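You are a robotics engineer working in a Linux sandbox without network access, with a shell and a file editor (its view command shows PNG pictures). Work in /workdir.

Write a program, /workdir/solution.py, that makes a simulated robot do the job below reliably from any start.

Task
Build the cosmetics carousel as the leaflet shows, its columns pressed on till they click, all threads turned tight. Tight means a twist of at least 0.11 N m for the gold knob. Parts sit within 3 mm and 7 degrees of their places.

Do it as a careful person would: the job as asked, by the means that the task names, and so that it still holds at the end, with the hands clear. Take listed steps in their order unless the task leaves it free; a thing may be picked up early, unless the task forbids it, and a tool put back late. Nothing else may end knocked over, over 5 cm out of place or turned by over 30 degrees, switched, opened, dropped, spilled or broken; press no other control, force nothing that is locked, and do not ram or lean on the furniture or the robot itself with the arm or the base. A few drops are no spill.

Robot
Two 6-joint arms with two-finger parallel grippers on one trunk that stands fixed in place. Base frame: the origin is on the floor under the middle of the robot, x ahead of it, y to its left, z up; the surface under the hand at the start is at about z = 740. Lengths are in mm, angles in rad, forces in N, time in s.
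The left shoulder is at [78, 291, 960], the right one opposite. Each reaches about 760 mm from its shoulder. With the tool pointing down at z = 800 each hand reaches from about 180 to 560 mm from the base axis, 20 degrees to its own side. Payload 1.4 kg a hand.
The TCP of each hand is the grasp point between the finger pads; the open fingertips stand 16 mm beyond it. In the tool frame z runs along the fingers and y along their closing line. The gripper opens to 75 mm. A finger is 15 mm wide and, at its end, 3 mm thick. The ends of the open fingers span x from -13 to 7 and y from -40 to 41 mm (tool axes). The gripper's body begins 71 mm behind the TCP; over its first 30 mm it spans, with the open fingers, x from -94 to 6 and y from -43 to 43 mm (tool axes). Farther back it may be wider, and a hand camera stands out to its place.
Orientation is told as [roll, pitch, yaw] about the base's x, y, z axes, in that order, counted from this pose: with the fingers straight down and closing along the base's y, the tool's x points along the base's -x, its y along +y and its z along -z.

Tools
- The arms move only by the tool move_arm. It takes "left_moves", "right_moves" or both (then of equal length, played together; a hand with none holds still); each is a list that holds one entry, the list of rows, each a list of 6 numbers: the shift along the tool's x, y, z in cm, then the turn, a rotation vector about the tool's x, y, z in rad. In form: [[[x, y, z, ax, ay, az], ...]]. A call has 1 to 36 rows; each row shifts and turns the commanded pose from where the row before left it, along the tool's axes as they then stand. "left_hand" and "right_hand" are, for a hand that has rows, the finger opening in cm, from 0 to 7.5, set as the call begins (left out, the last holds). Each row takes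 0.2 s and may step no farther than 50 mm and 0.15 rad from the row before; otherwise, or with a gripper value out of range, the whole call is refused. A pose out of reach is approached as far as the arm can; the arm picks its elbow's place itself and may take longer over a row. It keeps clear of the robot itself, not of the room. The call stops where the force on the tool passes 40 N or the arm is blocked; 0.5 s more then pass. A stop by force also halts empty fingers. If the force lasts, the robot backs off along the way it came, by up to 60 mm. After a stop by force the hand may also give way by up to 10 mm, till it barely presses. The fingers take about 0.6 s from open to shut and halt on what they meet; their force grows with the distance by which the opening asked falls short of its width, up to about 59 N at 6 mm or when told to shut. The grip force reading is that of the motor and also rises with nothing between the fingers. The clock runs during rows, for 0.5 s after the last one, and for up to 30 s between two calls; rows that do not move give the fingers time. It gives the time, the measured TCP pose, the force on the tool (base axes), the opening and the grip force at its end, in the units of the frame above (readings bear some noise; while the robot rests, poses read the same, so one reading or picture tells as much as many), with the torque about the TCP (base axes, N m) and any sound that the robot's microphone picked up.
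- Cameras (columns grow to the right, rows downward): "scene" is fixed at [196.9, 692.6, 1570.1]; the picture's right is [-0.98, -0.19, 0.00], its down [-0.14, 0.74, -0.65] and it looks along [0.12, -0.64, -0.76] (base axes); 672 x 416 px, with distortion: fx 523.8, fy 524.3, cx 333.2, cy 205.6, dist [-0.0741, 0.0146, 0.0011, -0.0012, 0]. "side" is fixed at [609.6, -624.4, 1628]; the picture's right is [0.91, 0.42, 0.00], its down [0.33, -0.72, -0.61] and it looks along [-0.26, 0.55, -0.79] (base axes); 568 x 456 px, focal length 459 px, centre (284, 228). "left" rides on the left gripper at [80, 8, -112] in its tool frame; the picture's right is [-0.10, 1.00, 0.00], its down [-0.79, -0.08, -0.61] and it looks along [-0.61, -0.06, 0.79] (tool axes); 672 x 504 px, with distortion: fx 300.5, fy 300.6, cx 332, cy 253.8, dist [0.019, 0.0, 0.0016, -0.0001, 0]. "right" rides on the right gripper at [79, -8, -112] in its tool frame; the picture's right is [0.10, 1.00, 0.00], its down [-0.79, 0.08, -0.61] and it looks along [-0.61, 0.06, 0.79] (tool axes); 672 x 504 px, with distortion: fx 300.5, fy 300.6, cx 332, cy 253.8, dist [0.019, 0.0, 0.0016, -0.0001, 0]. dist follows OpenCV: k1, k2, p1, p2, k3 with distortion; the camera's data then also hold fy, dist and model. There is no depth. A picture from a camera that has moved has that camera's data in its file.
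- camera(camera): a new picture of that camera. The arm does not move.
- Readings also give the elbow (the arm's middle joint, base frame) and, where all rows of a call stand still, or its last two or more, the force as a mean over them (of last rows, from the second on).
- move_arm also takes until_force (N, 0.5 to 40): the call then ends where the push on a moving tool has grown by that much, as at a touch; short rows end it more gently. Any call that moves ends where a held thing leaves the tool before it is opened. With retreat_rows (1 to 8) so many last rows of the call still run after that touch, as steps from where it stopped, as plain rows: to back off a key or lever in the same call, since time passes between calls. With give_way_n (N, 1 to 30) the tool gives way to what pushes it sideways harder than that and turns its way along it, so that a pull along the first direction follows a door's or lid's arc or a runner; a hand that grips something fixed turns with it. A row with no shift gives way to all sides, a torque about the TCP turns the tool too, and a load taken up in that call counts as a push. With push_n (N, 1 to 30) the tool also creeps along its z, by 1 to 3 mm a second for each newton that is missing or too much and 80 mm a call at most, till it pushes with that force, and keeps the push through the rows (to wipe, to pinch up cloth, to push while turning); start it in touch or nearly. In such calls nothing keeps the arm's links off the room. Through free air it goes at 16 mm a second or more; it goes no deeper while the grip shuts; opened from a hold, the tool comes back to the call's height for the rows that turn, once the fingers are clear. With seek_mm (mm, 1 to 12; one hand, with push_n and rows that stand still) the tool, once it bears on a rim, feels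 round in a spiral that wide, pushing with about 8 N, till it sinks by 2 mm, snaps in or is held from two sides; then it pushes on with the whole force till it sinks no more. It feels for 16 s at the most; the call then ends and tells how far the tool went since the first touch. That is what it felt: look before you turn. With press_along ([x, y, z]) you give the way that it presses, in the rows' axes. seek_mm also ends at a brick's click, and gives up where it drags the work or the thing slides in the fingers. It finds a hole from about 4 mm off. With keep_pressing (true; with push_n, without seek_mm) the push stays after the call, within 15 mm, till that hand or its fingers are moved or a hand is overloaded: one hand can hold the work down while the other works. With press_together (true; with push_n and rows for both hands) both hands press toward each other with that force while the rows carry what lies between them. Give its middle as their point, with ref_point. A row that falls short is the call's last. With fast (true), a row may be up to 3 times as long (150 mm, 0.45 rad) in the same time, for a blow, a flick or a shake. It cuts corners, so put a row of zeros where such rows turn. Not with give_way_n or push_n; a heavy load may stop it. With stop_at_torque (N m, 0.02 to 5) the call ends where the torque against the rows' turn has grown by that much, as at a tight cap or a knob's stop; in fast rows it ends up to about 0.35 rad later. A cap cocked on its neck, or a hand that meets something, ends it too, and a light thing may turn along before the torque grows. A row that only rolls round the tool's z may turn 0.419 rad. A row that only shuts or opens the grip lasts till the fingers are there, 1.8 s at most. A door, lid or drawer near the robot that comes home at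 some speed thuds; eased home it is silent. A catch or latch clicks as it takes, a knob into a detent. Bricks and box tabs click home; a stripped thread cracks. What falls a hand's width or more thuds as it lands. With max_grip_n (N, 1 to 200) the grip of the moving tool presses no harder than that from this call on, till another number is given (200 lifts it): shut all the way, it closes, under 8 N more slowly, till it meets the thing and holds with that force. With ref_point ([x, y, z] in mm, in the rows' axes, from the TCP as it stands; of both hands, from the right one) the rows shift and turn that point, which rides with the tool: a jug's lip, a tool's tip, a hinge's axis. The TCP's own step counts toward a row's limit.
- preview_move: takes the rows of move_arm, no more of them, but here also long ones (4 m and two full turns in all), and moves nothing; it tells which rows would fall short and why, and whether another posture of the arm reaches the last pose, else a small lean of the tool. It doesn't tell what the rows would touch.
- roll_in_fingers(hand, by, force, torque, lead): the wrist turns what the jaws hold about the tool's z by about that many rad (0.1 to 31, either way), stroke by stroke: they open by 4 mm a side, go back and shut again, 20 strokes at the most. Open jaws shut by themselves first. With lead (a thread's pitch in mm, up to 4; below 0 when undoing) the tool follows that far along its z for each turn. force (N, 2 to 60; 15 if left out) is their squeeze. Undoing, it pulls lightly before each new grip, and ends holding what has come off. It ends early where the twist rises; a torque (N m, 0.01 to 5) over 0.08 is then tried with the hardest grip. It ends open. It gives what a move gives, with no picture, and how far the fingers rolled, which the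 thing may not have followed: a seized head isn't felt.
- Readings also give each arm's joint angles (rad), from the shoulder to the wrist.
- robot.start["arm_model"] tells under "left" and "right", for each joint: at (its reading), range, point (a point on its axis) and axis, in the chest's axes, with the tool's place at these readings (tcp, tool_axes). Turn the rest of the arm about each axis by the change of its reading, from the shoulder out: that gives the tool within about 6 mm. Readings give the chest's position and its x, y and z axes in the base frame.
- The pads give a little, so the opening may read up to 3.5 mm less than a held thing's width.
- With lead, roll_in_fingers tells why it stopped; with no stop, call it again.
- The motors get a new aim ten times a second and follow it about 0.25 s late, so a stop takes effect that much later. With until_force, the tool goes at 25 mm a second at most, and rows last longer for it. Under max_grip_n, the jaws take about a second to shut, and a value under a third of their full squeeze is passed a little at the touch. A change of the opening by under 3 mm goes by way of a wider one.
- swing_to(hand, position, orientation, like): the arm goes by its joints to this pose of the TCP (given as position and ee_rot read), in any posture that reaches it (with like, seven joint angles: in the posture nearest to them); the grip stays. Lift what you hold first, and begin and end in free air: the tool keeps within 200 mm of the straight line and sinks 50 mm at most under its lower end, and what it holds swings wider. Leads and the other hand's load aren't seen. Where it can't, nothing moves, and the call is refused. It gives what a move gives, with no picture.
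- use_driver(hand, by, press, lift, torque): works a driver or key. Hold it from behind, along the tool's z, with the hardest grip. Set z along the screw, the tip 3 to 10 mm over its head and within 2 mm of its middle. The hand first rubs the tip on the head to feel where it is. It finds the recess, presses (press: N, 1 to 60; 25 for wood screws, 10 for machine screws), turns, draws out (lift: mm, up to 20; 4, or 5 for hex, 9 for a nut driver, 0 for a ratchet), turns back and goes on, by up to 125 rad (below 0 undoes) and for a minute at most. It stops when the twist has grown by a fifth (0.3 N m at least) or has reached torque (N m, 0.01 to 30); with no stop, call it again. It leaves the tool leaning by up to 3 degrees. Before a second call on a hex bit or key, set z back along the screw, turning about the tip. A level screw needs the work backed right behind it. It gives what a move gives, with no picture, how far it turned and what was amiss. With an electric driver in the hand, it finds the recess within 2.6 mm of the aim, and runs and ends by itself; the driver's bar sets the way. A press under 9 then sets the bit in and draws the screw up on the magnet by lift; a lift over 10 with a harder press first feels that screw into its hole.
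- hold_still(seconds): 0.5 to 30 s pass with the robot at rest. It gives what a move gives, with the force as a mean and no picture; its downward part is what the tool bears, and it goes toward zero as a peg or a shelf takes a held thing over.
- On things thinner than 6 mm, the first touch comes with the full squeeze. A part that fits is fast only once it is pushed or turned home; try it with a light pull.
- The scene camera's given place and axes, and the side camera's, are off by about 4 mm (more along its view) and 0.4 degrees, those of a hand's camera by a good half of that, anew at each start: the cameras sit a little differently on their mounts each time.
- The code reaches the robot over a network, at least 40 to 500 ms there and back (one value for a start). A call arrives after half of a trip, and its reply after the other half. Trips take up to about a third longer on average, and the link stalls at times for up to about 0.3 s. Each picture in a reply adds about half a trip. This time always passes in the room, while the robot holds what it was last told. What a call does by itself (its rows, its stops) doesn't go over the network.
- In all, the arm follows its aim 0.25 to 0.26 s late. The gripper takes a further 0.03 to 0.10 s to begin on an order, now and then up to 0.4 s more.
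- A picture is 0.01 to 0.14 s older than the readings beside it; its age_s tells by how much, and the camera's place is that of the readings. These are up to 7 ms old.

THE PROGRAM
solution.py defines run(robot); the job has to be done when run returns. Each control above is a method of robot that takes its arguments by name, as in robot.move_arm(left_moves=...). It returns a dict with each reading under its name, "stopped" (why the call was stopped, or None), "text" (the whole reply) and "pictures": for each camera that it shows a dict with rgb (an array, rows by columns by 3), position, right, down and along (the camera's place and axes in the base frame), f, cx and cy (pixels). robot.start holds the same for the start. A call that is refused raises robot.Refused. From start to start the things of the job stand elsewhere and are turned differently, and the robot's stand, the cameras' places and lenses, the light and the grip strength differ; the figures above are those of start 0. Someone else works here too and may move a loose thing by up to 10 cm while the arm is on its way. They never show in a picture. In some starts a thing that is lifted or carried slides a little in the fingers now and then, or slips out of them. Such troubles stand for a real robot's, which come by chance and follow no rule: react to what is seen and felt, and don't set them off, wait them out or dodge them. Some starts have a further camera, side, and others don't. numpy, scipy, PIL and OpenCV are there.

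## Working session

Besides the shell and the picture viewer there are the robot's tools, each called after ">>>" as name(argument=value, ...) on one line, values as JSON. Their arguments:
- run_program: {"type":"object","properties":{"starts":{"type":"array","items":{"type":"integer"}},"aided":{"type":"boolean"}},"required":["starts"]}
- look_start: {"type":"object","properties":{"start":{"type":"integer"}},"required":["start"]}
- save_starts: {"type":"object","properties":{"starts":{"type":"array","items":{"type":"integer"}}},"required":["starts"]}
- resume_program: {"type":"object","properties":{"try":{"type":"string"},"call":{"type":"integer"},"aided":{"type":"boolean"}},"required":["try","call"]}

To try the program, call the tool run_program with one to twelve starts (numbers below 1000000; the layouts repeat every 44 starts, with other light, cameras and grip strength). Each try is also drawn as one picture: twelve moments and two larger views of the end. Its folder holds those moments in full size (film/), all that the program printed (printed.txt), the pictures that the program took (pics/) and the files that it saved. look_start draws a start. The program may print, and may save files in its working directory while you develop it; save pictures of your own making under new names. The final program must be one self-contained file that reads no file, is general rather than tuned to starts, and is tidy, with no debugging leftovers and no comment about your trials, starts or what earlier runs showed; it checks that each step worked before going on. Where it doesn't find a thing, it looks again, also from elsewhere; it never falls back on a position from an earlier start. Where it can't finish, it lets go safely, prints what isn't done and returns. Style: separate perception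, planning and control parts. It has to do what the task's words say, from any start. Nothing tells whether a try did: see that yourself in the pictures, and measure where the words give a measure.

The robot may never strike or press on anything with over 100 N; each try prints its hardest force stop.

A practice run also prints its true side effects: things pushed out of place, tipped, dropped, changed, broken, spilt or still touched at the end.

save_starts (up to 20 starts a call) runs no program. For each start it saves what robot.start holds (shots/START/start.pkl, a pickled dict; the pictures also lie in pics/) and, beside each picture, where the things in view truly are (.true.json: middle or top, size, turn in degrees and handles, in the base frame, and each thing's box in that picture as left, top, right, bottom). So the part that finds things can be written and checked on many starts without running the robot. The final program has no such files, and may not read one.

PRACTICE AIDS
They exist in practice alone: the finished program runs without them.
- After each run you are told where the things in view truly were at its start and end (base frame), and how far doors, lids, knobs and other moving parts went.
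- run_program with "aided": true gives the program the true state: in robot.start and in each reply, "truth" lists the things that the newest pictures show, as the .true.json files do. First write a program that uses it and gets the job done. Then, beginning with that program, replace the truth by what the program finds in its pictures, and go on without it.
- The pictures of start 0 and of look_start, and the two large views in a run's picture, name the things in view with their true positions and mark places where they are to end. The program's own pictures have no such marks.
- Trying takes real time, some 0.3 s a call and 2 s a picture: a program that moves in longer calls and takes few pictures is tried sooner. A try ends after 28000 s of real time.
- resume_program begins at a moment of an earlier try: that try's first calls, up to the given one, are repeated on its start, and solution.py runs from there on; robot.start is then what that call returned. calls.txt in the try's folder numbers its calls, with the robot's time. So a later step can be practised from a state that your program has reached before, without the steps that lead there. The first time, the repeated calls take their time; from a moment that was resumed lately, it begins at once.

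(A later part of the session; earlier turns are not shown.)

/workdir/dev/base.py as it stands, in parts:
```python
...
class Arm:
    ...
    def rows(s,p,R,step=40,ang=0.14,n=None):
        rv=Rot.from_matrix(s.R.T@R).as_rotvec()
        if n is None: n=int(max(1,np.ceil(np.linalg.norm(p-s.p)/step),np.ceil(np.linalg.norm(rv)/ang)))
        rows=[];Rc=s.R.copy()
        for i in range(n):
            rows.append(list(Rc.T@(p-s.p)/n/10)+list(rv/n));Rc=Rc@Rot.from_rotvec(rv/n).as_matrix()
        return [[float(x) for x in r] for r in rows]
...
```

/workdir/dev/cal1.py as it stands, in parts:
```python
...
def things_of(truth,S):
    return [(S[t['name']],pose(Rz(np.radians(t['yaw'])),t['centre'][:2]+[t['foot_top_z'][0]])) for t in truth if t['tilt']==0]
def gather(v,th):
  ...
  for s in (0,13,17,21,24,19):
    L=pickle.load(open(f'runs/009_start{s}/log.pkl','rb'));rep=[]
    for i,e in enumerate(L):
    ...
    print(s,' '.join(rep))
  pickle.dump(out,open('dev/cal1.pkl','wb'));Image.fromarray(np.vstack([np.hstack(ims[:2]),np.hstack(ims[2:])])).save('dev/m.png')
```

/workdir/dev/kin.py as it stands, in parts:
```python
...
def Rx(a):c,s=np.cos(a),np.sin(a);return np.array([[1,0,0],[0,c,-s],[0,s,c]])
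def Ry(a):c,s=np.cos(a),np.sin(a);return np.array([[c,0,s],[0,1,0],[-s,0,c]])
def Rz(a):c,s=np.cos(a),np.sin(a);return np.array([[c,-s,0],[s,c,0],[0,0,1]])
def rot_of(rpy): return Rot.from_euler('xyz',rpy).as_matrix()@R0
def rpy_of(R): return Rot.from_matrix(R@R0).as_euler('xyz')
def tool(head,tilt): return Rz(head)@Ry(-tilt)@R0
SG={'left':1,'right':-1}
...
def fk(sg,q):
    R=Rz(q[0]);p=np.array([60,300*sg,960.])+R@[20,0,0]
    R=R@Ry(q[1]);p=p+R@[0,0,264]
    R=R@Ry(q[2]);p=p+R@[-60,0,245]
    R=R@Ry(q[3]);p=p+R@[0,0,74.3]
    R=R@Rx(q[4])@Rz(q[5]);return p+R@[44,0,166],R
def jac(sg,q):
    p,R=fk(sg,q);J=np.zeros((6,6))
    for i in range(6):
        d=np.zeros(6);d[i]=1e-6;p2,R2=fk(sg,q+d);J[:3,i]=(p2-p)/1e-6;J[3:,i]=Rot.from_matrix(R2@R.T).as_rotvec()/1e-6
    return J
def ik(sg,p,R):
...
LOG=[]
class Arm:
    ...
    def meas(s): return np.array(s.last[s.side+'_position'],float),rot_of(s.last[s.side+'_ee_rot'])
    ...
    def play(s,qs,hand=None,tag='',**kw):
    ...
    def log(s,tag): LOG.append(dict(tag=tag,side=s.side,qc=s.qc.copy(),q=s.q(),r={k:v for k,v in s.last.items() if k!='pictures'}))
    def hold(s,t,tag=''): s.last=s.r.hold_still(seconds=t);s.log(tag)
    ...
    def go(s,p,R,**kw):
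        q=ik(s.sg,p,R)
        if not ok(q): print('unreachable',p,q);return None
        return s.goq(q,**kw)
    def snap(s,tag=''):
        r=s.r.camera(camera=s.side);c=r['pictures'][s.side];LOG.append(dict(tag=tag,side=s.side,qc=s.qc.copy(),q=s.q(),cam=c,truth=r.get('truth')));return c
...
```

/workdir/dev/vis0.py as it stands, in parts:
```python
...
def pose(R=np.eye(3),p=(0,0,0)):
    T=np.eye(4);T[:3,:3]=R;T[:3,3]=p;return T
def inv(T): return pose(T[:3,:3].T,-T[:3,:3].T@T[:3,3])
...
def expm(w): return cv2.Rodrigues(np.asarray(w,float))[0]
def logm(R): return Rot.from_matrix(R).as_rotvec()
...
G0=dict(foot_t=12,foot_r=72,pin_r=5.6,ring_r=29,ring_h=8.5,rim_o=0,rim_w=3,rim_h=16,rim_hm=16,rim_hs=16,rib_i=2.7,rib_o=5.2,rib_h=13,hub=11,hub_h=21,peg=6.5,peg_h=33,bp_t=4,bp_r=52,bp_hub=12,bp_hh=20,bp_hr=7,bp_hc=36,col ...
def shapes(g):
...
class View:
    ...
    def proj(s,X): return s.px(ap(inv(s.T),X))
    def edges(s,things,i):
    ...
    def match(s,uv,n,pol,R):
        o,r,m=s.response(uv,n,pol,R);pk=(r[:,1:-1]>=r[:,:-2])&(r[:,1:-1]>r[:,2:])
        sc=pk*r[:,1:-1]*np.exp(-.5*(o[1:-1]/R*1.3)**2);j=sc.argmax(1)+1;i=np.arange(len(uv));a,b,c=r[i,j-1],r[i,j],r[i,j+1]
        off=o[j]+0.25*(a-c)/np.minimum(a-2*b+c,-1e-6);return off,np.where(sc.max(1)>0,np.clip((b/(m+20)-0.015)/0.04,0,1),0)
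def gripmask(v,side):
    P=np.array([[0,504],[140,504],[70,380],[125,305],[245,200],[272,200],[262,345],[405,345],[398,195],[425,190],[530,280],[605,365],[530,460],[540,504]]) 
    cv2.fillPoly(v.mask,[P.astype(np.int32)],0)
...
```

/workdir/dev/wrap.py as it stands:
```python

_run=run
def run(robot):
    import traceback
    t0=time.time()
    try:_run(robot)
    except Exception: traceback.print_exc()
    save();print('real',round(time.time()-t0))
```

View /workdir/dev/m.png

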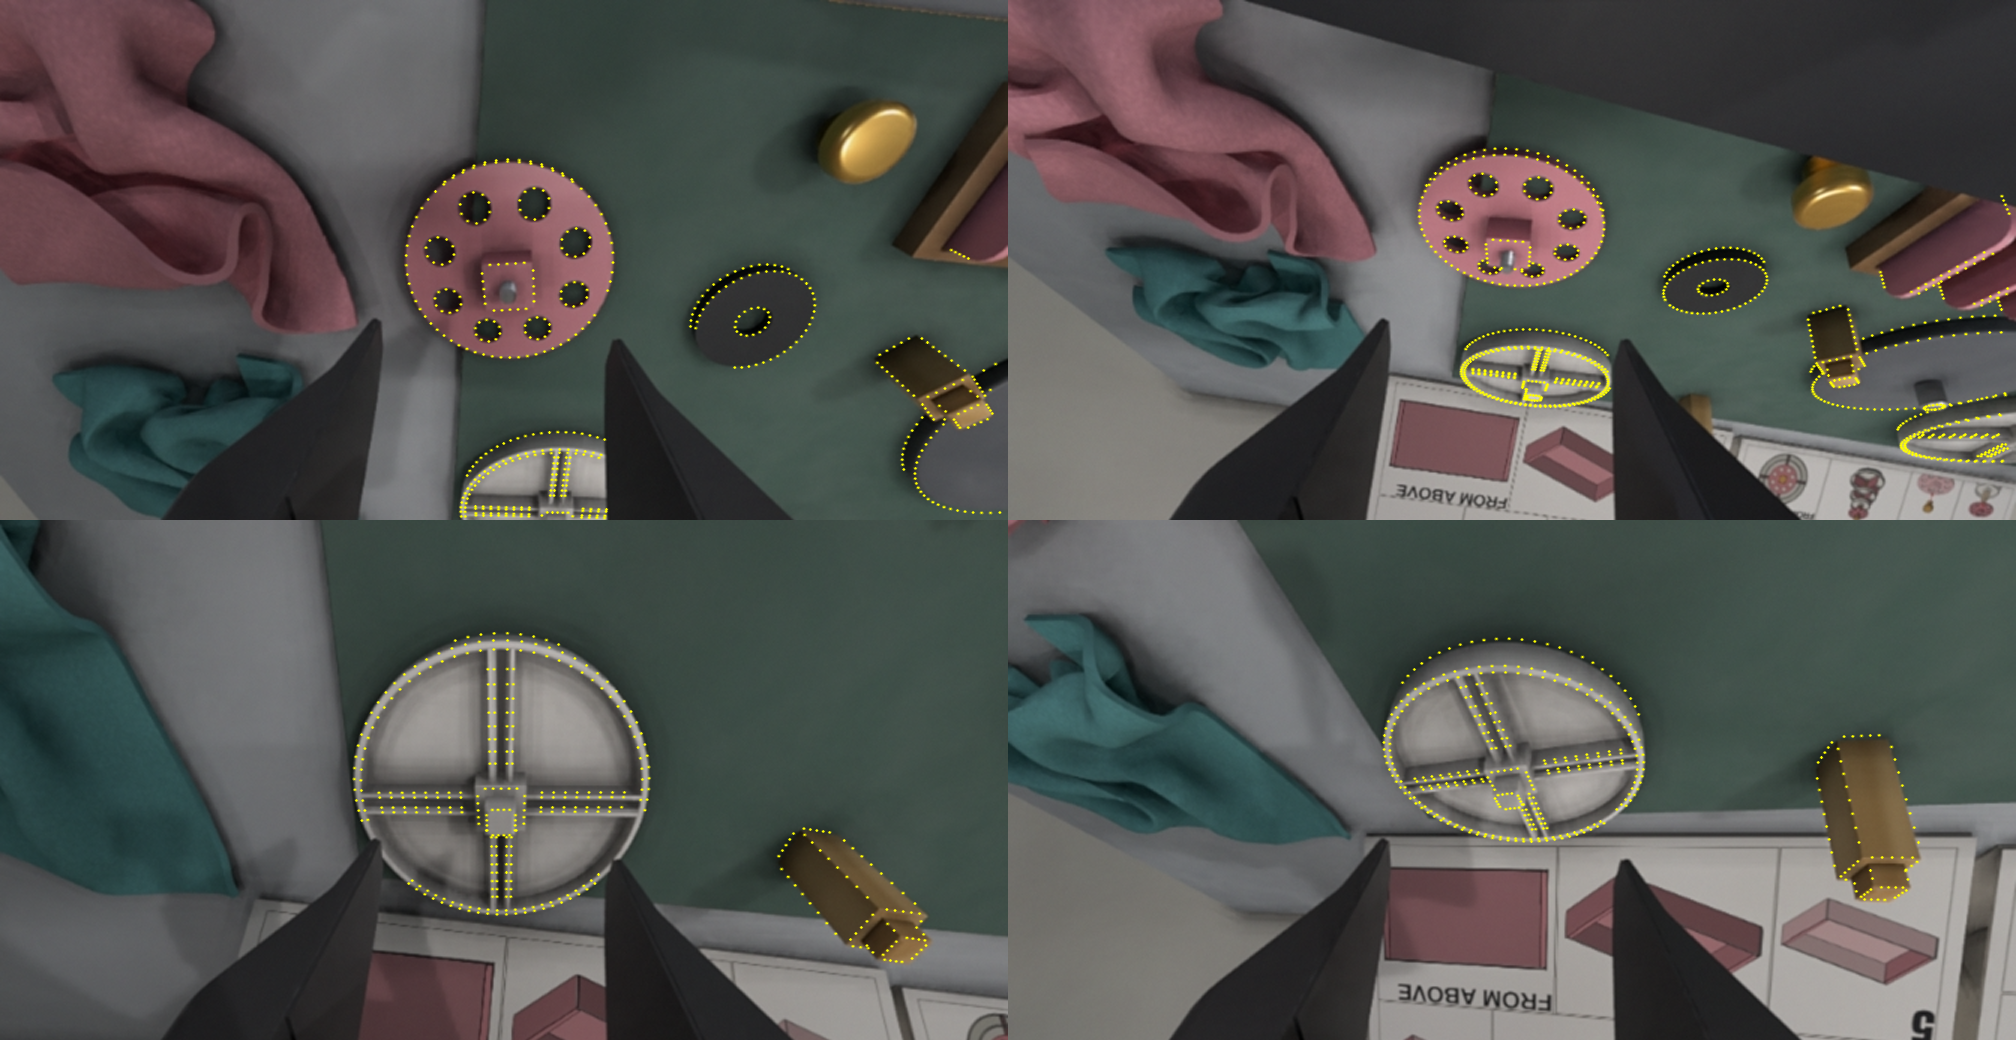

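```bash
cd /workdir; cat > dev/cal2.py <<'E'
import sys;sys.path.insert(0,'dev')
from cal1 import *
out=[o for o in pickle.load(open('dev/cal1.pkl','rb')) if o['fr']>0.45]
Ls={s:pickle.load(open(f'runs/009_start{s}/log.pkl','rb')) for s in (0,13,17,21,24,19)}
g=dict(G0);keys=list(g);obj={}
for o in out:
    e=Ls[o['s']][o['i']];o['keys']=[]
    for t in e['truth']:
        if t['tilt']==0:
            k=(o['s'],t['name'],tuple(t['centre']),t['yaw']);o['keys'].append(k)
            obj.setdefault(k,dict(j=len(obj),x0=np.array(t['centre'][:2]+[np.radians(t['yaw'])]),d=np.zeros(3),z=t['foot_top_z'][0]))
N=len(keys)+3*len(obj)+6*len(out)
for R in (4,4,3,3,2,2,2):
    S=shapes(g);dS={n:np.stack([(shp[n].P-S[n].P)/.01 for shp in SS],-1) for SS in [[shapes({**g,k:g[k]+.01}) for k in keys]] for n in S}
    H=np.zeros((N,N));b=np.zeros(N);stat={}
    for vi,o in enumerate(out):
        e=Ls[o['s']][o['i']];v=View(e['cam']);gripmask(v,e['side']);v.T=o['T'];piv=v.T[:3,3]
        th=[]
        for k in o['keys']: x=obj[k]['x0']+obj[k]['d'];th.append((S[k[1]],pose(Rz(x[2]),[x[0],x[1],obj[k]['z']])))
        c0=len(keys)+3*len(obj)+6*vi
        for i,k in enumerate(o['keys']):
            idx,X,uv,n,pol=v.edges(th,i)
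            if len(idx)<8:continue
            off,w=v.match(uv,n,pol,R);G=np.stack([((v.proj(X+d*1e-3)-uv)*n).sum(1)/1e-3 for d in np.eye(3)],1)
            dist=np.linalg.norm(X-piv,axis=1)
            T=th[i][1];J=np.c_[np.einsum('ni,nik->nk',G@T[:3,:3],dS[k[1]][idx])*(dist<330)[:,None],G[:,:2],np.cross(X-T[:3,3],G)[:,2],-G,-np.cross(X-piv,G)]
            ww=w/(1+(off/(R/4))**2);c=np.r_[np.arange(len(keys)),len(keys)+3*obj[k]['j']+np.arange(3),c0+np.arange(6)]
            H[np.ix_(c,c)]+=J.T@(ww[:,None]*J);b[c]+=J.T@(ww*off)
            for tg in set(S[k[1]].tags[idx]):
                m=(S[k[1]].tags[idx]==tg)&(dist<300);stat.setdefault((k[1],tg),[]).append(np.c_[off[m],w[m]])
        o['H']=H[c0:c0+6,c0:c0+6].copy()
    for ob in obj.values():
        c=len(keys)+3*ob['j']+np.arange(3);p=1/np.array([.4,.4,.007])**2;H[c,c]+=p;b[c]-=p*ob['d']
    x=np.linalg.solve(H+np.eye(N)*.01,b)*(1.3 if R>2 else 1)
    for j,k in enumerate(keys):g[k]+=x[j]
    for ob in obj.values():ob['d']+=x[len(keys)+3*ob['j']:][:3]
    for vi,o in enumerate(out):
        d=x[len(keys)+3*len(obj)+6*vi:][:6];o['T']=pose(expm(d[3:])@o['T'][:3,:3],o['T'][:3,3]+d[:3])
print({k:round(float(v),2) for k,v in g.items()})
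for k in sorted(stat):
    a=np.vstack(stat[k]);m=a[:,1]>.3
    if m.sum():print(k[0][:12],k[1],len(a),'found %.2f med %.2f mad %.2f'%(m.mean(),np.median(a[m,0]),np.median(np.abs(a[m,0]))),end=' | ')
for o in out:
    e=Ls[o['s']][o['i']];o['T0']=View(e['cam']).T;o['q']=e['q'];o['qc']=e['qc'];o['side']=e['side'];o['r']=Ls[o['s']][o['i']-1]['r']
pickle.dump(out,open('dev/cal2.pkl','wb'))
E
time python3 dev/cal2.py
cat > dev/cal3.py <<'E'
import sys;sys.path.insert(0,'dev')
from vis0 import *
out=pickle.load(open('dev/cal2.pkl','rb'))
for o in out:
    if o['s'] not in(0,13):continue
    sg=SG[o['side']];r=o['r'];T=pose(rot_of(r[o['side']+'_ee_rot']),r[o['side']+'_position']);M=inv(T)@o['T0'];Tt=o['T']@inv(M)
    q=ik(sg,T[:3,3],T[:3,:3]);qt=ik(sg,Tt[:3,3],Tt[:3,:3])
    print(o['s'],o['side'][0],q.round(2),'dp',(Tt[:3,3]-T[:3,3]).round(1),'dw(tool)',(1000*logm(T[:3,:3].T@Tt[:3,:3])).round(),'dq',None if qt is None else (1000*(qt-q)).round())
E
python3 dev/cal3.py
```

```text
{'foot_t': 10.82, 'foot_r': 71.57, 'pin_r': 6.48, 'ring_r': 29.0, 'ring_h': 8.61, 'rim_o': 0.24, 'rim_w': 2.58, 'rim_h': 14.64, 'rim_hm': 14.65, 'rim_hs': 14.54, 'rib_i': 2.43, 'rib_o': 5.38, 'rib_h': 14.1, 'hub': 12.09, 'hub_h': 18.63, 'peg': 6.87, 'peg_h': 30.89, 'bp_t': 4.58, 'bp_r': 52.18, 'bp_hub': 11.94, 'bp_hh': 19.25, 'bp_hr': 7.71, 'bp_hc': 36.07, 'col': 10.93, 'col_p': 13.7, 'cpeg': 6.99, 'cpeg_h': -1.54, 'div_t': 1.98, 'div_l': -0.07, 'div_h': -0.33}
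brush plate bot 382 found 0.88 med -0.20 mad 0.40 | brush plate hole 1550 found 0.98 med 0.02 mad 0.09 | brush plate hubtop 402 found 0.80 med 0.01 mad 0.14 | brush plate top 1192 found 0.98 med 0.00 mad 0.08 | carousel foo bot 912 found 0.98 med 0.03 mad 0.12 | carousel foo pin 495 found 0.82 med 0.01 mad 0.29 | carousel foo top 2079 found 0.98 med -0.01 mad 0.31 | glide ring bot 414 found 1.00 med -0.12 mad 0.17 | glide ring hole 380 found 1.00 med 0.09 mad 0.49 | glide ring top 1175 found 1.00 med -0.00 mad 0.17 | large round  bot 302 found 0.99 med -0.30 mad 0.35 | large round  hubtop 195 found 0.89 med 0.07 mad 0.19 | large round  pegtop 186 found 0.81 med 0.03 mad 0.36 | large round  ribi 832 found 0.96 med -0.04 mad 0.66 | large round  ribo 836 found 0.91 med 0.05 mad 0.37 | large round  rimi 935 found 0.99 med -0.06 mad 0.17 | large round  rimo 936 found 1.00 med 0.03 mad 0.15 | long bamboo  bodybot 197 found 0.99 med 0.11 mad 0.17 | long bamboo  bodytop 385 found 0.75 med 0.19 mad 0.25 | long bamboo  bodyvert 562 found 0.95 med -0.07 mad 0.19 | long bamboo  pegtop 395 found 0.76 med 0.04 mad 0.28 | long bamboo  pegvert 137 found 0.93 med -0.09 mad 0.23 | low divider end 1420 found 0.96 med -0.09 mad 0.17 | low divider top 2330 found 1.00 med 0.06 mad 0.11 | medium round bot 456 found 0.97 med -0.39 mad 0.48 | medium round hubtop 296 found 0.93 med -0.01 mad 0.22 | medium round pegtop 288 found 0.84 med 0.11 mad 0.39 | medium round ribi 1126 found 0.98 med 0.01 mad 0.69 | medium round ribo 1130 found 0.93 med 0.00 mad 0.37 | medium round rimi 1256 found 0.99 med 0.03 mad 0.16 | medium round rimo 1243 found 1.00 med 0.05 mad 0.12 | short bamboo bodybot 206 found 1.00 med 0.02 mad 0.16 | short bamboo bodytop 413 found 0.93 med 0.27 mad 0.30 | short bamboo bodyvert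 553 found 0.95 med -0.10 mad 0.23 | short bamboo pegtop 420 found 0.99 med 0.12 mad 0.24 | short bamboo pegvert 149 found 0.91 med -0.06 mad 0.25 | small round  bot 321 found 0.86 med -0.11 mad 0.21 | small round  hubtop 207 found 0.64 med 0.04 mad 0.17 | small round  pegtop 205 found 0.87 med -0.12 mad 0.37 | small round  rimi 1051 found 0.92 med 0.07 mad 0.15 | small round  rimo 1041 found 0.93 med -0.03 mad 0.12 | tall divider end 1204 found 0.93 med -0.03 mad 0.19 | tall divider top 2319 found 1.00 med 0.04 mad 0.12 | 0 l [-0.17 -0.21  2.55  0.82  0.01 -0.68] dp [ 0.9 -1.1 -0.5] dw(tool) [ 16. -26. 108.] dq [-28. -17.  10. -24.  -3.  80.]
0 l [-0.22 -0.45  2.6   0.86 -0.   -0.58] dp [ 1.1 -2.3  0.2] dw(tool) [ 13. -31. 106.] dq [-45. -22.   8. -19. -12.  62.]
0 l [ 0.25  1.11  1.13  1.39  0.15 -0.61] dp [-2.1 -1.1 -0.9] dw(tool) [ 23. -31. 110.] dq [ -9. -40.  64. -64.   7.  96.]
0 l [0.27 0.51 2.1  0.42 0.22 0.14] dp [ 2.3 -2.5  0.7] dw(tool) [  4. -25. 126.] dq [-20. -21.  26. -35.   6. 100.]
0 l [-0.34  0.83  1.54  1.08  0.3  -0.39] dp [ 3.1 -0.9 -4.2] dw(tool) [ -1. -40. 115.] dq [-15. -14.  18. -48. -10.  88.]
0 l [-0.39  0.14  2.28  0.49  0.21 -0.32] dp [ 2.8 -2.3 -0.3] dw(tool) [ -6. -27. 114.] dq [-27.  -9.   5. -26. -19.  82.]
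0 l [-0.29  1.36  0.44  1.52  0.25 -0.38] dp [ 3.6 -3.2 -3.8] dw(tool) [ -2. -34. 123.] dq [-17. -22.  42. -57. -10.  98.]
0 l [-0.34  0.5   1.88  0.45  0.13 -0.36] dp [ 2.1 -1.3  0.3] dw(tool) [ -6. -27. 111.] dq [-19.  -9.  10. -27. -20.  90.]
0 l [-0.23  1.38  0.31  1.15  0.37  0.17] dp [ 2.4 -4.7  3.9] dw(tool) [-26. -20. 115.] dq [ -21. -106.  195. -122.  -28.   84.]
0 r [-0.22  0.19  2.12  0.81  0.   -0.19] dp [-4.2 -1.6 -0.8] dw(tool) [ 25.   0. -62.] dq [ 15. -17.  26. -13.  25. -47.]
0 r [-0.47 -0.57  2.68  0.56 -0.27 -0.48] dp [-4.2 -1.  -3.1] dw(tool) [ 22.   8. -65.] dq [ 24. -30.  25.  -4.  34. -42.]
0 r [-0.    0.81  1.19  1.12 -0.01  0.03] dp [-2.3 -1.8 -2. ] dw(tool) [ 24.  -8. -69.] dq [ 11. -17.  37. -28.  24. -58.]
0 r [0.12 0.18 2.12 0.36 0.21 0.38] dp [-3.9 -1.5 -2.3] dw(tool) [ 20.  -8. -65.] dq [ 17.  -4.  17. -11.  30. -50.]
0 r [ 0.29  0.22  2.12  0.79  0.01 -0.31] dp [ 0.2 -2.5 -1.3] dw(tool) [ 32.   1. -62.] dq [ 18. -10.  19. -19.  31. -44.]
0 r [ 0.18 -0.52  2.65  0.52 -0.09 -0.21] dp [-1.4 -1.8 -2.5] dw(tool) [ 27.   2. -71.] dq [ 37. -14.  19. -12.  45. -37.]
0 r [ 0.7   0.17  2.19  0.81 -0.02  0.06] dp [ 2.2 -1.1 -2.5] dw(tool) [ 31.  -8. -66.] dq [ 21.   2.   7. -16.  31. -45.]
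0 r [ 0.62 -0.33  2.49  0.72 -0.1  -0.14] dp [ 0.9 -1.6 -2.8] dw(tool) [ 32.   2. -70.] dq [ 35.  -3.  13. -15.  41. -37.]
0 r [ 0.56  0.7   1.6   1.1  -0.01 -0.55] dp [ 2.4  1.  -2.4] dw(tool) [ 33.   9. -67.] dq [ 19.  -2.  11. -20.  28. -49.]
0 r [ 0.5   0.02  2.3   0.57 -0.02 -0.09] dp [-0.2 -1.3 -2.4] dw(tool) [ 31.   2. -72.] dq [ 28.  -0.  12. -14.  38. -45.]
0 r [ 0.7   1.14  0.85  1.4  -0.04 -0.59] dp [ 4.3 -0.3 -3.3] dw(tool) [ 35.  13. -61.] dq [ 10.  -1.  14. -23.  33. -51.]
0 r [ 0.63  0.41  1.95  0.54 -0.11 -0.18] dp [ 0.  -0.6 -3.6] dw(tool) [ 34.  10. -73.] dq [ 23.   5.   8. -12.  40. -51.]
13 l [-0.31  0.39  1.86  0.88 -0.   -0.65] dp [-2.3  5.   4.8] dw(tool) [-61.  30.  27.] dq [ -6.  35. -65.  90. -31.  20.]
13 l [-0.22 -0.26  2.53  0.38  0.2   0.36] dp [-3.3  6.4 -3.6] dw(tool) [ 3. 51. 20.] dq [  8.  28. -21.  44. -12.  37.]
13 l [-0.27  1.12  0.58  1.33 -0.03 -0.37] dp [-6.7  6.4  0.8] dw(tool) [-33.  43.  31.] dq [   1.   69. -135.  118.  -16.   30.]
13 l [-0.26  0.42  1.83  0.38  0.03  0.06] dp [-4.7  4.5 -4.5] dw(tool) [-13.  58.  28.] dq [ -3.  26. -37.  68. -18.  27.]
13 l [-0.9   0.76  1.27  1.09  0.02  0.52] dp [ 5.1 11.6  2.1] dw(tool) [ 7. 50. 24.] dq [ 16.  21. -36.  62. -20.  40.]
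13 l [-0.96  0.13  2.18  0.32 -0.14 -0.24] dp [ 2.6 13.3 -5. ] dw(tool) [-30.  50.  38.] dq [ 18.  17. -14.  51. -10.  46.]
13 l [-0.84  0.96  0.9   0.85 -0.08 -0.16] dp [-1.4 10.8 -4.8] dw(tool) [-31.  52.  39.] dq [  1.  30. -48.  74. -23.  35.]
13 l [-0.77  0.71  1.38  0.55  0.11  0.19] dp [-1.  10.5 -7. ] dw(tool) [-8. 63. 27.] dq [  4.  26. -33.  68. -19.  37.]
13 l [-0.54  0.97  0.83  1.11  0.2   0.81] dp [-1.3  8.1 -0.9] dw(tool) [25. 51. 21.] dq [  4.  52. -99. 102. -20.  35.]
13 l [-0.65  0.5   1.67  0.47 -0.13 -0.23] dp [-1.5 10.6 -5.6] dw(tool) [-30.  52.  37.] dq [  8.  25. -31.  63. -14.  36.]
13 r [-0.45  0.27  2.03  0.83 -0.    0.52] dp [ 1.3  1.9 -1.1] dw(tool) [30. 26.  4.] dq [ 14.  36. -38.  40.  13.  18.]
13 r [-0.26 -0.49  2.65  0.46  0.15  0.29] dp [ 0.7  2.2 -4.4] dw(tool) [22. 30.  2.] dq [ 23.  48. -17.   8.  24.  28.]
13 r [-0.26  1.15  0.53  1.44  0.01  0.21] dp [ 0.4  4.3 -2. ] dw(tool) [23. 31. -5.] dq None
13 r [-0.26  0.33  1.94  0.35 -0.   -0.01] dp [-0.1  2.7 -5.1] dw(tool) [15. 42.  5.] dq [ 13.  34. -39.  48.  21.  17.]
13 r [ 0.08  1.01  0.8   1.31  0.   -0.1 ] dp [ 1.1  1.1 -1.2] dw(tool) [18. 38.  6.] dq [   8.   78. -138.   96.   21.   15.]
13 r [0.15 0.29 1.99 0.36 0.14 0.25] dp [ 0.7 -0.3 -5.2] dw(tool) [28. 33. -1.] dq [  7.  38. -40.  42.  22.  11.]
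13 r [0.18 0.28 2.06 0.8  0.01 0.2 ] dp [ 2.5 -1.1 -1.6] dw(tool) [29. 26.  6.] dq [  6.  39. -39.  32.  23.  13.]
13 r [ 0.11 -0.56  2.68  0.49 -0.11 -0.19] dp [ 0.2  1.4 -4.8] dw(tool) [13. 39.  4.] dq [ 28.  50. -15.  -2.  34.  25.]
13 r [ 0.63  0.91  0.99  1.22 -0.01  0.11] dp [ 3.2 -2.8 -2.2] dw(tool) [26. 33.  3.] dq [ -1.  56. -90.  69.  23.   2.]
13 r [0.68 0.22 2.08 0.33 0.06 0.11] dp [ 2.7 -3.3 -5.6] dw(tool) [25. 39. -2.] dq [ -3.  38. -38.  41.  19.  -2.]
13 r [ 0.43  0.8   1.2   1.12  0.01 -0.52] dp [-0.6  1.2 -0.8] dw(tool) [ 6. 38. -2.] dq [ 12.  35. -52.  47.  24.  11.]
13 r [ 0.41  0.14  2.16  0.31  0.02 -0.  ] dp [ 0.5  0.1 -5.1] dw(tool) [20. 40. -5.] dq [ 10.  38. -37.  39.  25.   5.]
real	0m18.581s
user	0m18.446s
sys	0m0.226s
```

```bash
cd /workdir; cat > dev/cal4.py <<'E'
import sys;sys.path.insert(0,'dev')
from vis0 import *
out=pickle.load(open('dev/cal2.pkl','rb'))
def frames(sg,q):
    F=[];R=Rz(q[0]);p=np.array([60,300*sg,960.]);F.append((p,R[:,2],R));p=p+R@[20,0,0]
    R=R@Ry(q[1]);F.append((p,R[:,1],R));p=p+R@[0,0,264]
    R=R@Ry(q[2]);F.append((p,R[:,1],R));p=p+R@[-60,0,245]
    R=R@Ry(q[3]);F.append((p,R[:,1],R));p=p+R@[0,0,74.3]
    R=R@Rx(q[4]);F.append((p,R[:,0],R));R=R@Rz(q[5]);F.append((p,R[:,2],R));return F,p+R@[44,0,166],R
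def cols(o):
    sg=SG[o['side']];q=o['q'];F,p,R=frames(sg,q);c=o['T0'][:3,3]
    rot=lambda pt,a:np.r_[np.cross(a,c-pt),a];tr=lambda a:np.r_[a,0,0,0]
    J=[rot(f[0],f[1]) for f in F]
    m=[(1.4,(F[1][0]+F[2][0])/2,1),(1.0,(F[2][0]+F[3][0])/2,2),(.5,F[3][0]*.3+F[4][0]*.7,3),(1.1,F[4][0]+R[:,2]*60,4)]
    tq=[sum(np.cross(x-F[j][0],[0,0,-9.8*k])@F[j][1]/1000 for k,x,l in m if l>=j) for j in range(6)]
    dr=np.clip((o['qc']-q)/np.array([8,24,19,17,13,13])*1000,-1,1)
    return dict(off=[j*.03 for j in J],toolp=[tr(a)*6 for a in R.T],toolr=[rot(p,a)*.02 for a in R.T[:2]],camr=[rot(c,a)*.004 for a in R.T],baser=[rot(F[0][0],a)*.02 for a in np.eye(3)[:2]],basep=[tr(a)*8 for a in np.eye(3)],
      sag=[J[j]*tq[j]*.005 for j in(1,2,3,4)],back=[J[j]*dr[j]*.005 for j in range(6)],gback=[J[j]*np.tanh(tq[j]/.1)*.005 for j in(3,4)],gain=[J[j]*(q[j]-[0,.4,1.8,.8,0,0][j])*.02 for j in range(6)],link=[tr(F[j][2][:,2])*2 for j in (1,2,3)],twist=[rot(F[j][0],F[j][2][:,a])*.005 for j in(0,1,2) for a in (0,2)])
def test(use,verbose=False):
    E=[]
    for s in (0,13,17,21,24,19):
        for side in SG:
            O=[o for o in out if o['s']==s and o['side']==side and o['n']>150 and (np.abs(o['r'][side+'_ft_force']).max()<9) and o['r'][side+'_position'][2]>820];A=[];B=[];W=[];Ps=[]
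            if len(O)<7:continue
            for o in O:
                C=cols(o);A.append(np.array(sum([C[k] for k in use],[])).T);B.append(np.r_[o['T'][:3,3]-o['T0'][:3,3],logm(o['T'][:3,:3]@o['T0'][:3,:3].T)])
                d=np.array(o['r'][side+'_position'])-o['T0'][:3,3];P=np.eye(6);P[:3,3:]=np.cross(np.eye(3),d).T;Ps.append(P)
                W.append(P.T@np.linalg.inv(P@np.linalg.inv(o['H'])@P.T+np.diag([.3]*3+[.001]*3)**2)@P)
            x=np.linalg.solve(sum(a.T@w@a for a,w in zip(A,W))+np.eye(A[0].shape[1]),sum(a.T@w@b for a,w,b in zip(A,W,B)))
            for i in range(len(O)):
                xi=np.linalg.solve(sum(a.T@w@a for a,w in zip(A,W))-A[i].T@W[i]@A[i]+np.eye(A[0].shape[1]),sum(a.T@w@b for a,w,b in zip(A,W,B))-A[i].T@W[i]@B[i])
                E.append(Ps[i]@(B[i]-A[i]@xi))
            if verbose:
                j=0;t=''
                for k in use:n=len(C[k]);t+=f' {k} {x[j:j+n].round(1)}';j+=n
                print(s,side[0],t)
    E=np.array(E)*[1,1,1,1e3,1e3,1e3];print(use,'LOO',(1.48*np.median(np.abs(E),0)).round(2),np.percentile(np.abs(E),95,axis=0).round(1))
if __name__=='__main__':
  b=['off','toolp','camr']
  test(b)
  for k in('toolr','baser','basep','sag','back','gback','gain','link','twist'):test(b+[k])
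  b+=['basep']
  for k in('toolr','baser','sag','back','gback','gain','link','twist'):test(b+[k])
  test(b+['toolr','baser','sag','back','gback','gain','link','twist'])
  test(b+['toolr','sag','back'],True)
E
python3 dev/cal4.py
```

```text
['off', 'toolp', 'camr'] LOO [1.3  2.28 1.82 6.18 4.53 3.41] [ 3.7  4.8  3.4 10.1  8.9  7.2]
['off', 'toolp', 'camr', 'toolr'] LOO [1.32 2.32 1.81 6.29 4.56 3.4 ] [ 3.7  4.8  3.4 10.1  9.1  7.1]
['off', 'toolp', 'camr', 'baser'] LOO [1.38 2.18 1.91 4.63 4.14 2.83] [3.7 4.  3.8 9.1 8.4 6.5]
['off', 'toolp', 'camr', 'basep'] LOO [0.99 1.68 0.89 4.5  4.29 3.21] [2.2 3.  1.8 9.7 9.1 6.6]
['off', 'toolp', 'camr', 'sag'] LOO [1.41 2.08 1.08 4.46 5.38 3.29] [ 2.9  4.8  2.2  8.4 11.3  7.1]
['off', 'toolp', 'camr', 'back'] LOO [1.14 1.82 1.19 5.6  5.81 2.61] [ 3.4  4.4  3.8 10.3 10.9  5.7]
['off', 'toolp', 'camr', 'gback'] LOO [1.33 2.24 1.68 5.38 5.   4.17] [ 3.4  4.6  3.   9.9 10.2  7.2]
['off', 'toolp', 'camr', 'gain'] LOO [1.29 1.96 1.62 5.18 5.09 5.11] [ 3.4  3.6  3.1 10.7 12.1  9.1]
['off', 'toolp', 'camr', 'link'] LOO [1.34 1.96 0.87 4.91 4.31 3.25] [ 3.3  4.5  2.4 11.4  8.4  7. ]
['off', 'toolp', 'camr', 'twist'] LOO [1.49 2.47 1.78 6.59 4.86 3.73] [ 3.8  5.1  3.3 11.1  8.8  6.1]
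['off', 'toolp', 'camr', 'basep', 'toolr'] LOO [0.98 1.65 0.88 4.53 4.34 3.27] [2.2 3.  1.8 9.7 9.6 6.6]
['off', 'toolp', 'camr', 'basep', 'baser'] LOO [1.06 1.37 0.76 3.15 4.49 2.68] [2.3 3.2 1.5 6.6 8.  6.3]
['off', 'toolp', 'camr', 'basep', 'sag'] LOO [0.94 1.42 0.99 4.87 3.73 3.38] [1.9 2.9 1.7 8.8 8.6 6.5]
['off', 'toolp', 'camr', 'basep', 'back'] LOO [0.62 0.65 0.98 5.84 3.54 2.23] [2.1 1.7 1.9 9.  9.5 5.1]
['off', 'toolp', 'camr', 'basep', 'gback'] LOO [0.89 1.46 0.9  4.54 4.33 3.56] [ 2.   3.   1.9 10.2  8.2  6.6]
['off', 'toolp', 'camr', 'basep', 'gain'] LOO [1.01 1.6  1.04 4.68 3.55 4.36] [2.3 3.2 1.9 9.8 7.7 8.2]
['off', 'toolp', 'camr', 'basep', 'link'] LOO [0.9  1.36 0.85 5.   4.01 3.19] [1.9 3.  1.8 9.4 8.6 6.6]
['off', 'toolp', 'camr', 'basep', 'twist'] LOO [1.   1.63 0.94 5.79 4.28 3.49] [2.3 3.1 1.8 9.7 8.7 6.5]
['off', 'toolp', 'camr', 'basep', 'toolr', 'baser', 'sag', 'back', 'gback', 'gain', 'link', 'twist'] LOO [0.64 0.48 0.43 1.55 2.37 1.77] [1.6 2.  1.1 4.3 5.7 5.1]
0 r  off [ 0.3 -0.4  0.3  0.1  1.  -1.9] toolp [ 0.1 -0.1  0.1] camr [ 0.  -0.  -0.3] basep [-0.2  0.5 -0.3] toolr [ 0.1 -0.1] sag [ 0.1 -0.4  2.   0.2] back [-0.4 -0.2  0.  -0.1 -0.3 -0. ]
13 l  off [-0.2 -0.1 -0.9  2.3 -0.5  0.9] toolp [ 0.3  0.2 -0.7] camr [-0.1 -0.   0.1] basep [ 1.2 -0.2 -0.6] toolr [-0.2 -0.2] sag [ 0.2  0.4  0.2 -0. ] back [-0.8 -0.2  0.1 -0.3 -0.7 -0.4]
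13 r  off [ 0.2 -0.4 -0.3  1.2  0.6  0.2] toolp [-0.2  0.1  0.1] camr [0.1 0.1 0. ] basep [ 0.9  0.3 -0.5] toolr [0.1 0.3] sag [0.2 0.2 1.1 0.9] back [-0.8 -0.4 -0.2 -0.3 -0.3 -0.5]
17 l  off [-0.1 -0.2 -0.6  0.7 -0.5 -0.3] toolp [ 0.9 -0.1 -0.9] camr [ 0.   0.1 -0. ] basep [ 0.4 -0.2 -0.1] toolr [0.3 0.1] sag [0.1 0.6 0.4 0.5] back [-0.8 -0.3 -0.1 -0.2 -0.6 -0.4]
17 r  off [-0.1 -0.5 -0.2 -1.   0.4 -2.8] toolp [ 0.5 -0.1 -1.3] camr [ 0.  -0.  -0.4] basep [-0.4  0.5 -0.1] toolr [-0.1 -0. ] sag [0.1 0.9 1.4 1.4] back [-0.8 -0.6 -1.1 -0.5 -0.3 -0.2]
21 r  off [-0.3 -0.   0.2 -0.8 -0.3 -0.3] toolp [-0.6 -0.3 -0.3] camr [-0.  -0.1  0. ] basep [-0.5 -0.1 -0.2] toolr [ 0.1 -0.3] sag [ 0.  -0.2  1.9  1.9] back [-0.5 -0.2 -0.6 -0.2  0.1 -0.3]
24 l  off [ 0.4 -0.3  0.2 -1.3  0.7 -0.8] toolp [ 0.1  0.  -0. ] camr [ 0.  -0.1 -0.1] basep [-1.3 -0.   0.1] toolr [-0.1 -0.4] sag [ 0.2 -0.3  1.7  1.4] back [-0.7 -0.1 -0.3 -0.3 -0.6 -0.3]
24 r  off [ 0.3 -0.5  0.5 -0.9  1.3 -0.2] toolp [-0.4  0.2 -0.5] camr [ 0.  -0.1 -0.1] basep [-0.1  0.3  0.1] toolr [0.2 0.2] sag [0.2 0.1 1.  1.6] back [-0.7 -0.3 -0.3 -0.3 -0.2 -0.3]
['off', 'toolp', 'camr', 'basep', 'toolr', 'sag', 'back'] LOO [0.77 0.5  1.02 5.3  3.18 2.31] [1.9 1.6 2.2 8.7 8.  5.2]
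```

```bash
cd /workdir; cat > dev/cal5.py <<'E'
import sys;sys.path.insert(0,'dev')
from cal4 import *
full=['off','toolp','camr','basep','toolr','baser','sag','back','gback','gain','link','twist']
for k in full[1:]: print('without',k,end=' ');u=[x for x in full if x!=k];import io,contextlib;f=io.StringIO();
for k in full[1:]:
    f=io.StringIO()
    with contextlib.redirect_stdout(f):test([x for x in full if x!=k])
    print('\nwithout',k,f.getvalue().split('LOO')[1].strip(),end='')
print();test(['off','toolp','camr','basep','baser','sag','back','link'],True)
E
python3 dev/cal5.py | tail -22
```

```text
without toolp without camr without basep without toolr without baser without sag without back without gback without gain without link without twist 
without toolp [0.68 0.68 0.46 1.86 2.72 1.9 ] [1.9 2.4 1.1 6.9 8.5 5.9]
without camr [0.64 0.48 0.42 1.54 2.37 1.77] [1.6 2.  1.1 4.2 5.7 5.1]
without basep [1.35 1.15 0.59 2.54 2.91 3.65] [3.4 2.9 1.7 5.5 8.6 8. ]
without toolr [0.61 0.42 0.42 1.51 2.05 1.72] [1.6 2.1 1.1 4.1 5.4 5.1]
without baser [1.05 0.64 1.14 5.06 3.57 2.18] [2.2 1.9 2.4 8.9 8.2 5.7]
without sag [0.68 0.44 0.47 1.63 2.46 1.7 ] [1.5 2.  1.  4.1 5.9 5.2]
without back [1.03 1.49 0.65 2.65 2.55 4.16] [2.1 3.4 1.4 7.  6.5 7.6]
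without gback [0.65 0.51 0.44 1.48 2.35 1.73] [2.  2.2 1.4 4.2 6.2 5. ]
without gain [0.6  0.42 0.44 1.56 1.79 1.23] [1.7 1.9 1.1 4.9 5.7 4.9]
without link [0.58 0.5  0.43 1.63 2.16 1.68] [1.5 2.  1.1 4.  5.7 4.9]
without twist [0.7  0.47 0.44 1.56 2.22 1.65] [1.4 1.9 1.  5.2 6.1 5.2]
0 r  off [ 0.2 -0.2  0.1 -0.2  0.9 -2. ] toolp [ 0.1 -0.   0.5] camr [ 0.2  0.3 -0.3] basep [-0.4  0.5  0. ] baser [ 0.1 -0.6] sag [0.2 0.1 1.9 0.9] back [-0.3 -0.1 -0.  -0.1 -0.3 -0.1] link [ 0.2  1.1 -0.7]
13 l  off [-0.2 -0.  -0.9  2.7 -0.5  0.8] toolp [ 0.4  0.2 -0.5] camr [-0.7 -0.9  0.1] basep [ 1.1 -0.1 -1.1] baser [-0.  -0.4] sag [0.2 0.1 0.5 0.5] back [-0.8 -0.3  0.  -0.4 -0.7 -0.3] link [ 0.7  0.2 -0.1]
13 r  off [ 0.1 -0.  -0.5  1.4  0.6  0.2] toolp [-0.4  0.2  0.1] camr [0.4 0.3 0. ] basep [ 0.8  0.3 -0.5] baser [ 0.  -0.5] sag [0.2 0.4 0.9 0.5] back [-0.8 -0.2  0.1 -0.2 -0.5 -0.3] link [-0.2  0.1  0.2]
17 l  off [-0.1  0.3 -0.6  1.1 -0.3 -0.4] toolp [ 1.   0.1 -0.7] camr [ 1. -0. -0.] basep [ 0.2 -0.  -0.7] baser [-0.  -0.7] sag [0.1 0.1 0.5 0.6] back [-0.7 -0.4 -0.3 -0.5 -0.4 -0.3] link [ 0.9  0.6 -0.9]
17 r  off [-0.1  0.2 -0.2 -0.4  0.1 -2.7] toolp [ 0.4 -0.3 -0.9] camr [ 0.8  0.2 -0.3] basep [-0.7  0.4 -0.5] baser [ 0.  -1.1] sag [0.1 0.3 0.1 0.8] back [-0.7 -0.3 -0.1 -0.3 -0.4 -0.2] link [ 0.3  0.1 -0.7]
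21 r  off [-0.3  0.1  0.4 -0.9 -0.3 -0.2] toolp [-0.5 -0.2  0.1] camr [-0.5 -0.5  0. ] basep [-0.6 -0.2 -0.1] baser [-0.1 -0.8] sag [ 0.1 -0.2  2.4  1.5] back [-0.6  0.1 -0.2  0.2 -0.7 -0.2] link [ 0.2  1.  -0.7]
24 l  off [ 0.4 -0.2 -0.1 -1.1  0.8 -0.9] toolp [ 0.   0.  -0.2] camr [ 0.2 -0.1 -0.1] basep [-1.5  0.1 -0.4] baser [ 0.1 -0.6] sag [ 0.2 -0.1  1.   0.3] back [-0.7 -0.2 -0.1 -0.3 -0.5 -0.3] link [ 0.5 -0.2  0.8]
24 r  off [ 0.3  0.   0.3 -0.8  1.1 -0.2] toolp [-0.6  0.2 -0.6] camr [ 0.9  0.5 -0. ] basep [-0.3  0.2  0.1] baser [ 0.  -0.8] sag [0.2 0.3 0.8 1.5] back [-0.7 -0.4 -0.2 -0.3 -0.5 -0.3] link [0.  0.  0.9]
['off', 'toolp', 'camr', 'basep', 'baser', 'sag', 'back', 'link'] LOO [0.53 0.46 0.43 1.41 2.03 1.21] [2.  1.8 1.3 4.2 6.8 5.1]
```

```bash
cd /workdir && cat > dev/e4.py <<'E'
def run(robot):
    A=Arm(robot,'right');sg=-1
    def qm():
        q=A.q();p,R=A.meas()
        p2,R2=fk(sg,q);J=jac(sg,q);W=np.diag([1/.05]*3+[1/.0004]*3)
        return q+np.linalg.lstsq(np.vstack([W@J,np.eye(6)/.001]),np.r_[W@np.r_[p-p2,Rot.from_matrix(R@R2.T).as_rotvec()],np.zeros(6)],rcond=None)[0]
    def prev(p,R):
        pc,Rc=fk(sg,A.qc);rows=[]
        for p2,R2 in zip(p,R):
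            rows.append([float(v) for v in list(Rc.T@(p2-pc)/10)+list(Rot.from_matrix(Rc.T@R2).as_rotvec())]);pc,Rc=np.array(p2),R2
        return robot.preview_move(right_moves=[rows])['text']
    A.go([380,-250,900],tool(0.1,0.1))
    for g in (75,50,25,0):
        A.play([A.qc]*3,hand=g);A.snap('gap')
    if robot.start['right_position'][0]<285:
      for y in(-300,-100):
        for head,tilt,z in ((0,0,770),(0,0,800),(0,0,850),(0,0,950),(0,.4,770),(0,.4,850),(1.5,0,770),(1.5,0,850),(0,-.3,770),(0,-.3,850)):
            print(y,head,tilt,z,prev([np.array([340-8*i,y,z]) for i in range(32)],[tool(head,tilt)]*32)[28:110])
    D=np.array([8,24,19,17,13,13])/1000
    rng=np.random.default_rng(1)
    for P,t in (([300,-250,880],0.),([600,-200,880],0.6)):
        A.go(P,tool(0.2,t));A.hold(.5)
        p,R=A.meas();A.last=robot.swing_to(hand='right',position=list(p),orientation=list(rpy_of(R)));A.qc=ik(sg,p,R);A.log('swing');print('swing',A.last['clock']-LOG[-2]['r']['clock'],A.meas()[0]-p)
        for mask in (np.array([1,1,0,0,0,1]),np.array([0,0,1,0,1,0]),np.array([0,0,0,1,0,0])):
            for n in (1,2):
              for sgn in (1,-1):
                for a in ((1.3,1.5,1.7,1.9,2.3) if n==1 else (1.0,1.15,1.3,1.5,1.8)):
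                    q=qm();A.play([q+sgn*a*D*mask]*n+[q],tag='pulse');LOG[-1].update(dq=qm()-q,a=a*sgn,n=n,mask=mask)
        q0=qm()
        for k in range(8):
            q=qm();g=q0+rng.uniform(-1,1,6)*(0.05 if k<4 else .02);s=np.sign(g-q);n=6
            A.play([q+s*D*.9]+[q+(g-q)*(i+1)/n+s*D for i in range(n)]+[g+s*D,g],tag='ff');print('ff',((g-q)*1e3).round(),((qm()-g)*s*1e3).round(1))
E
cat dev/kin.py dev/e4.py dev/wrap.py > solution.py
```

```text
(no output)
```

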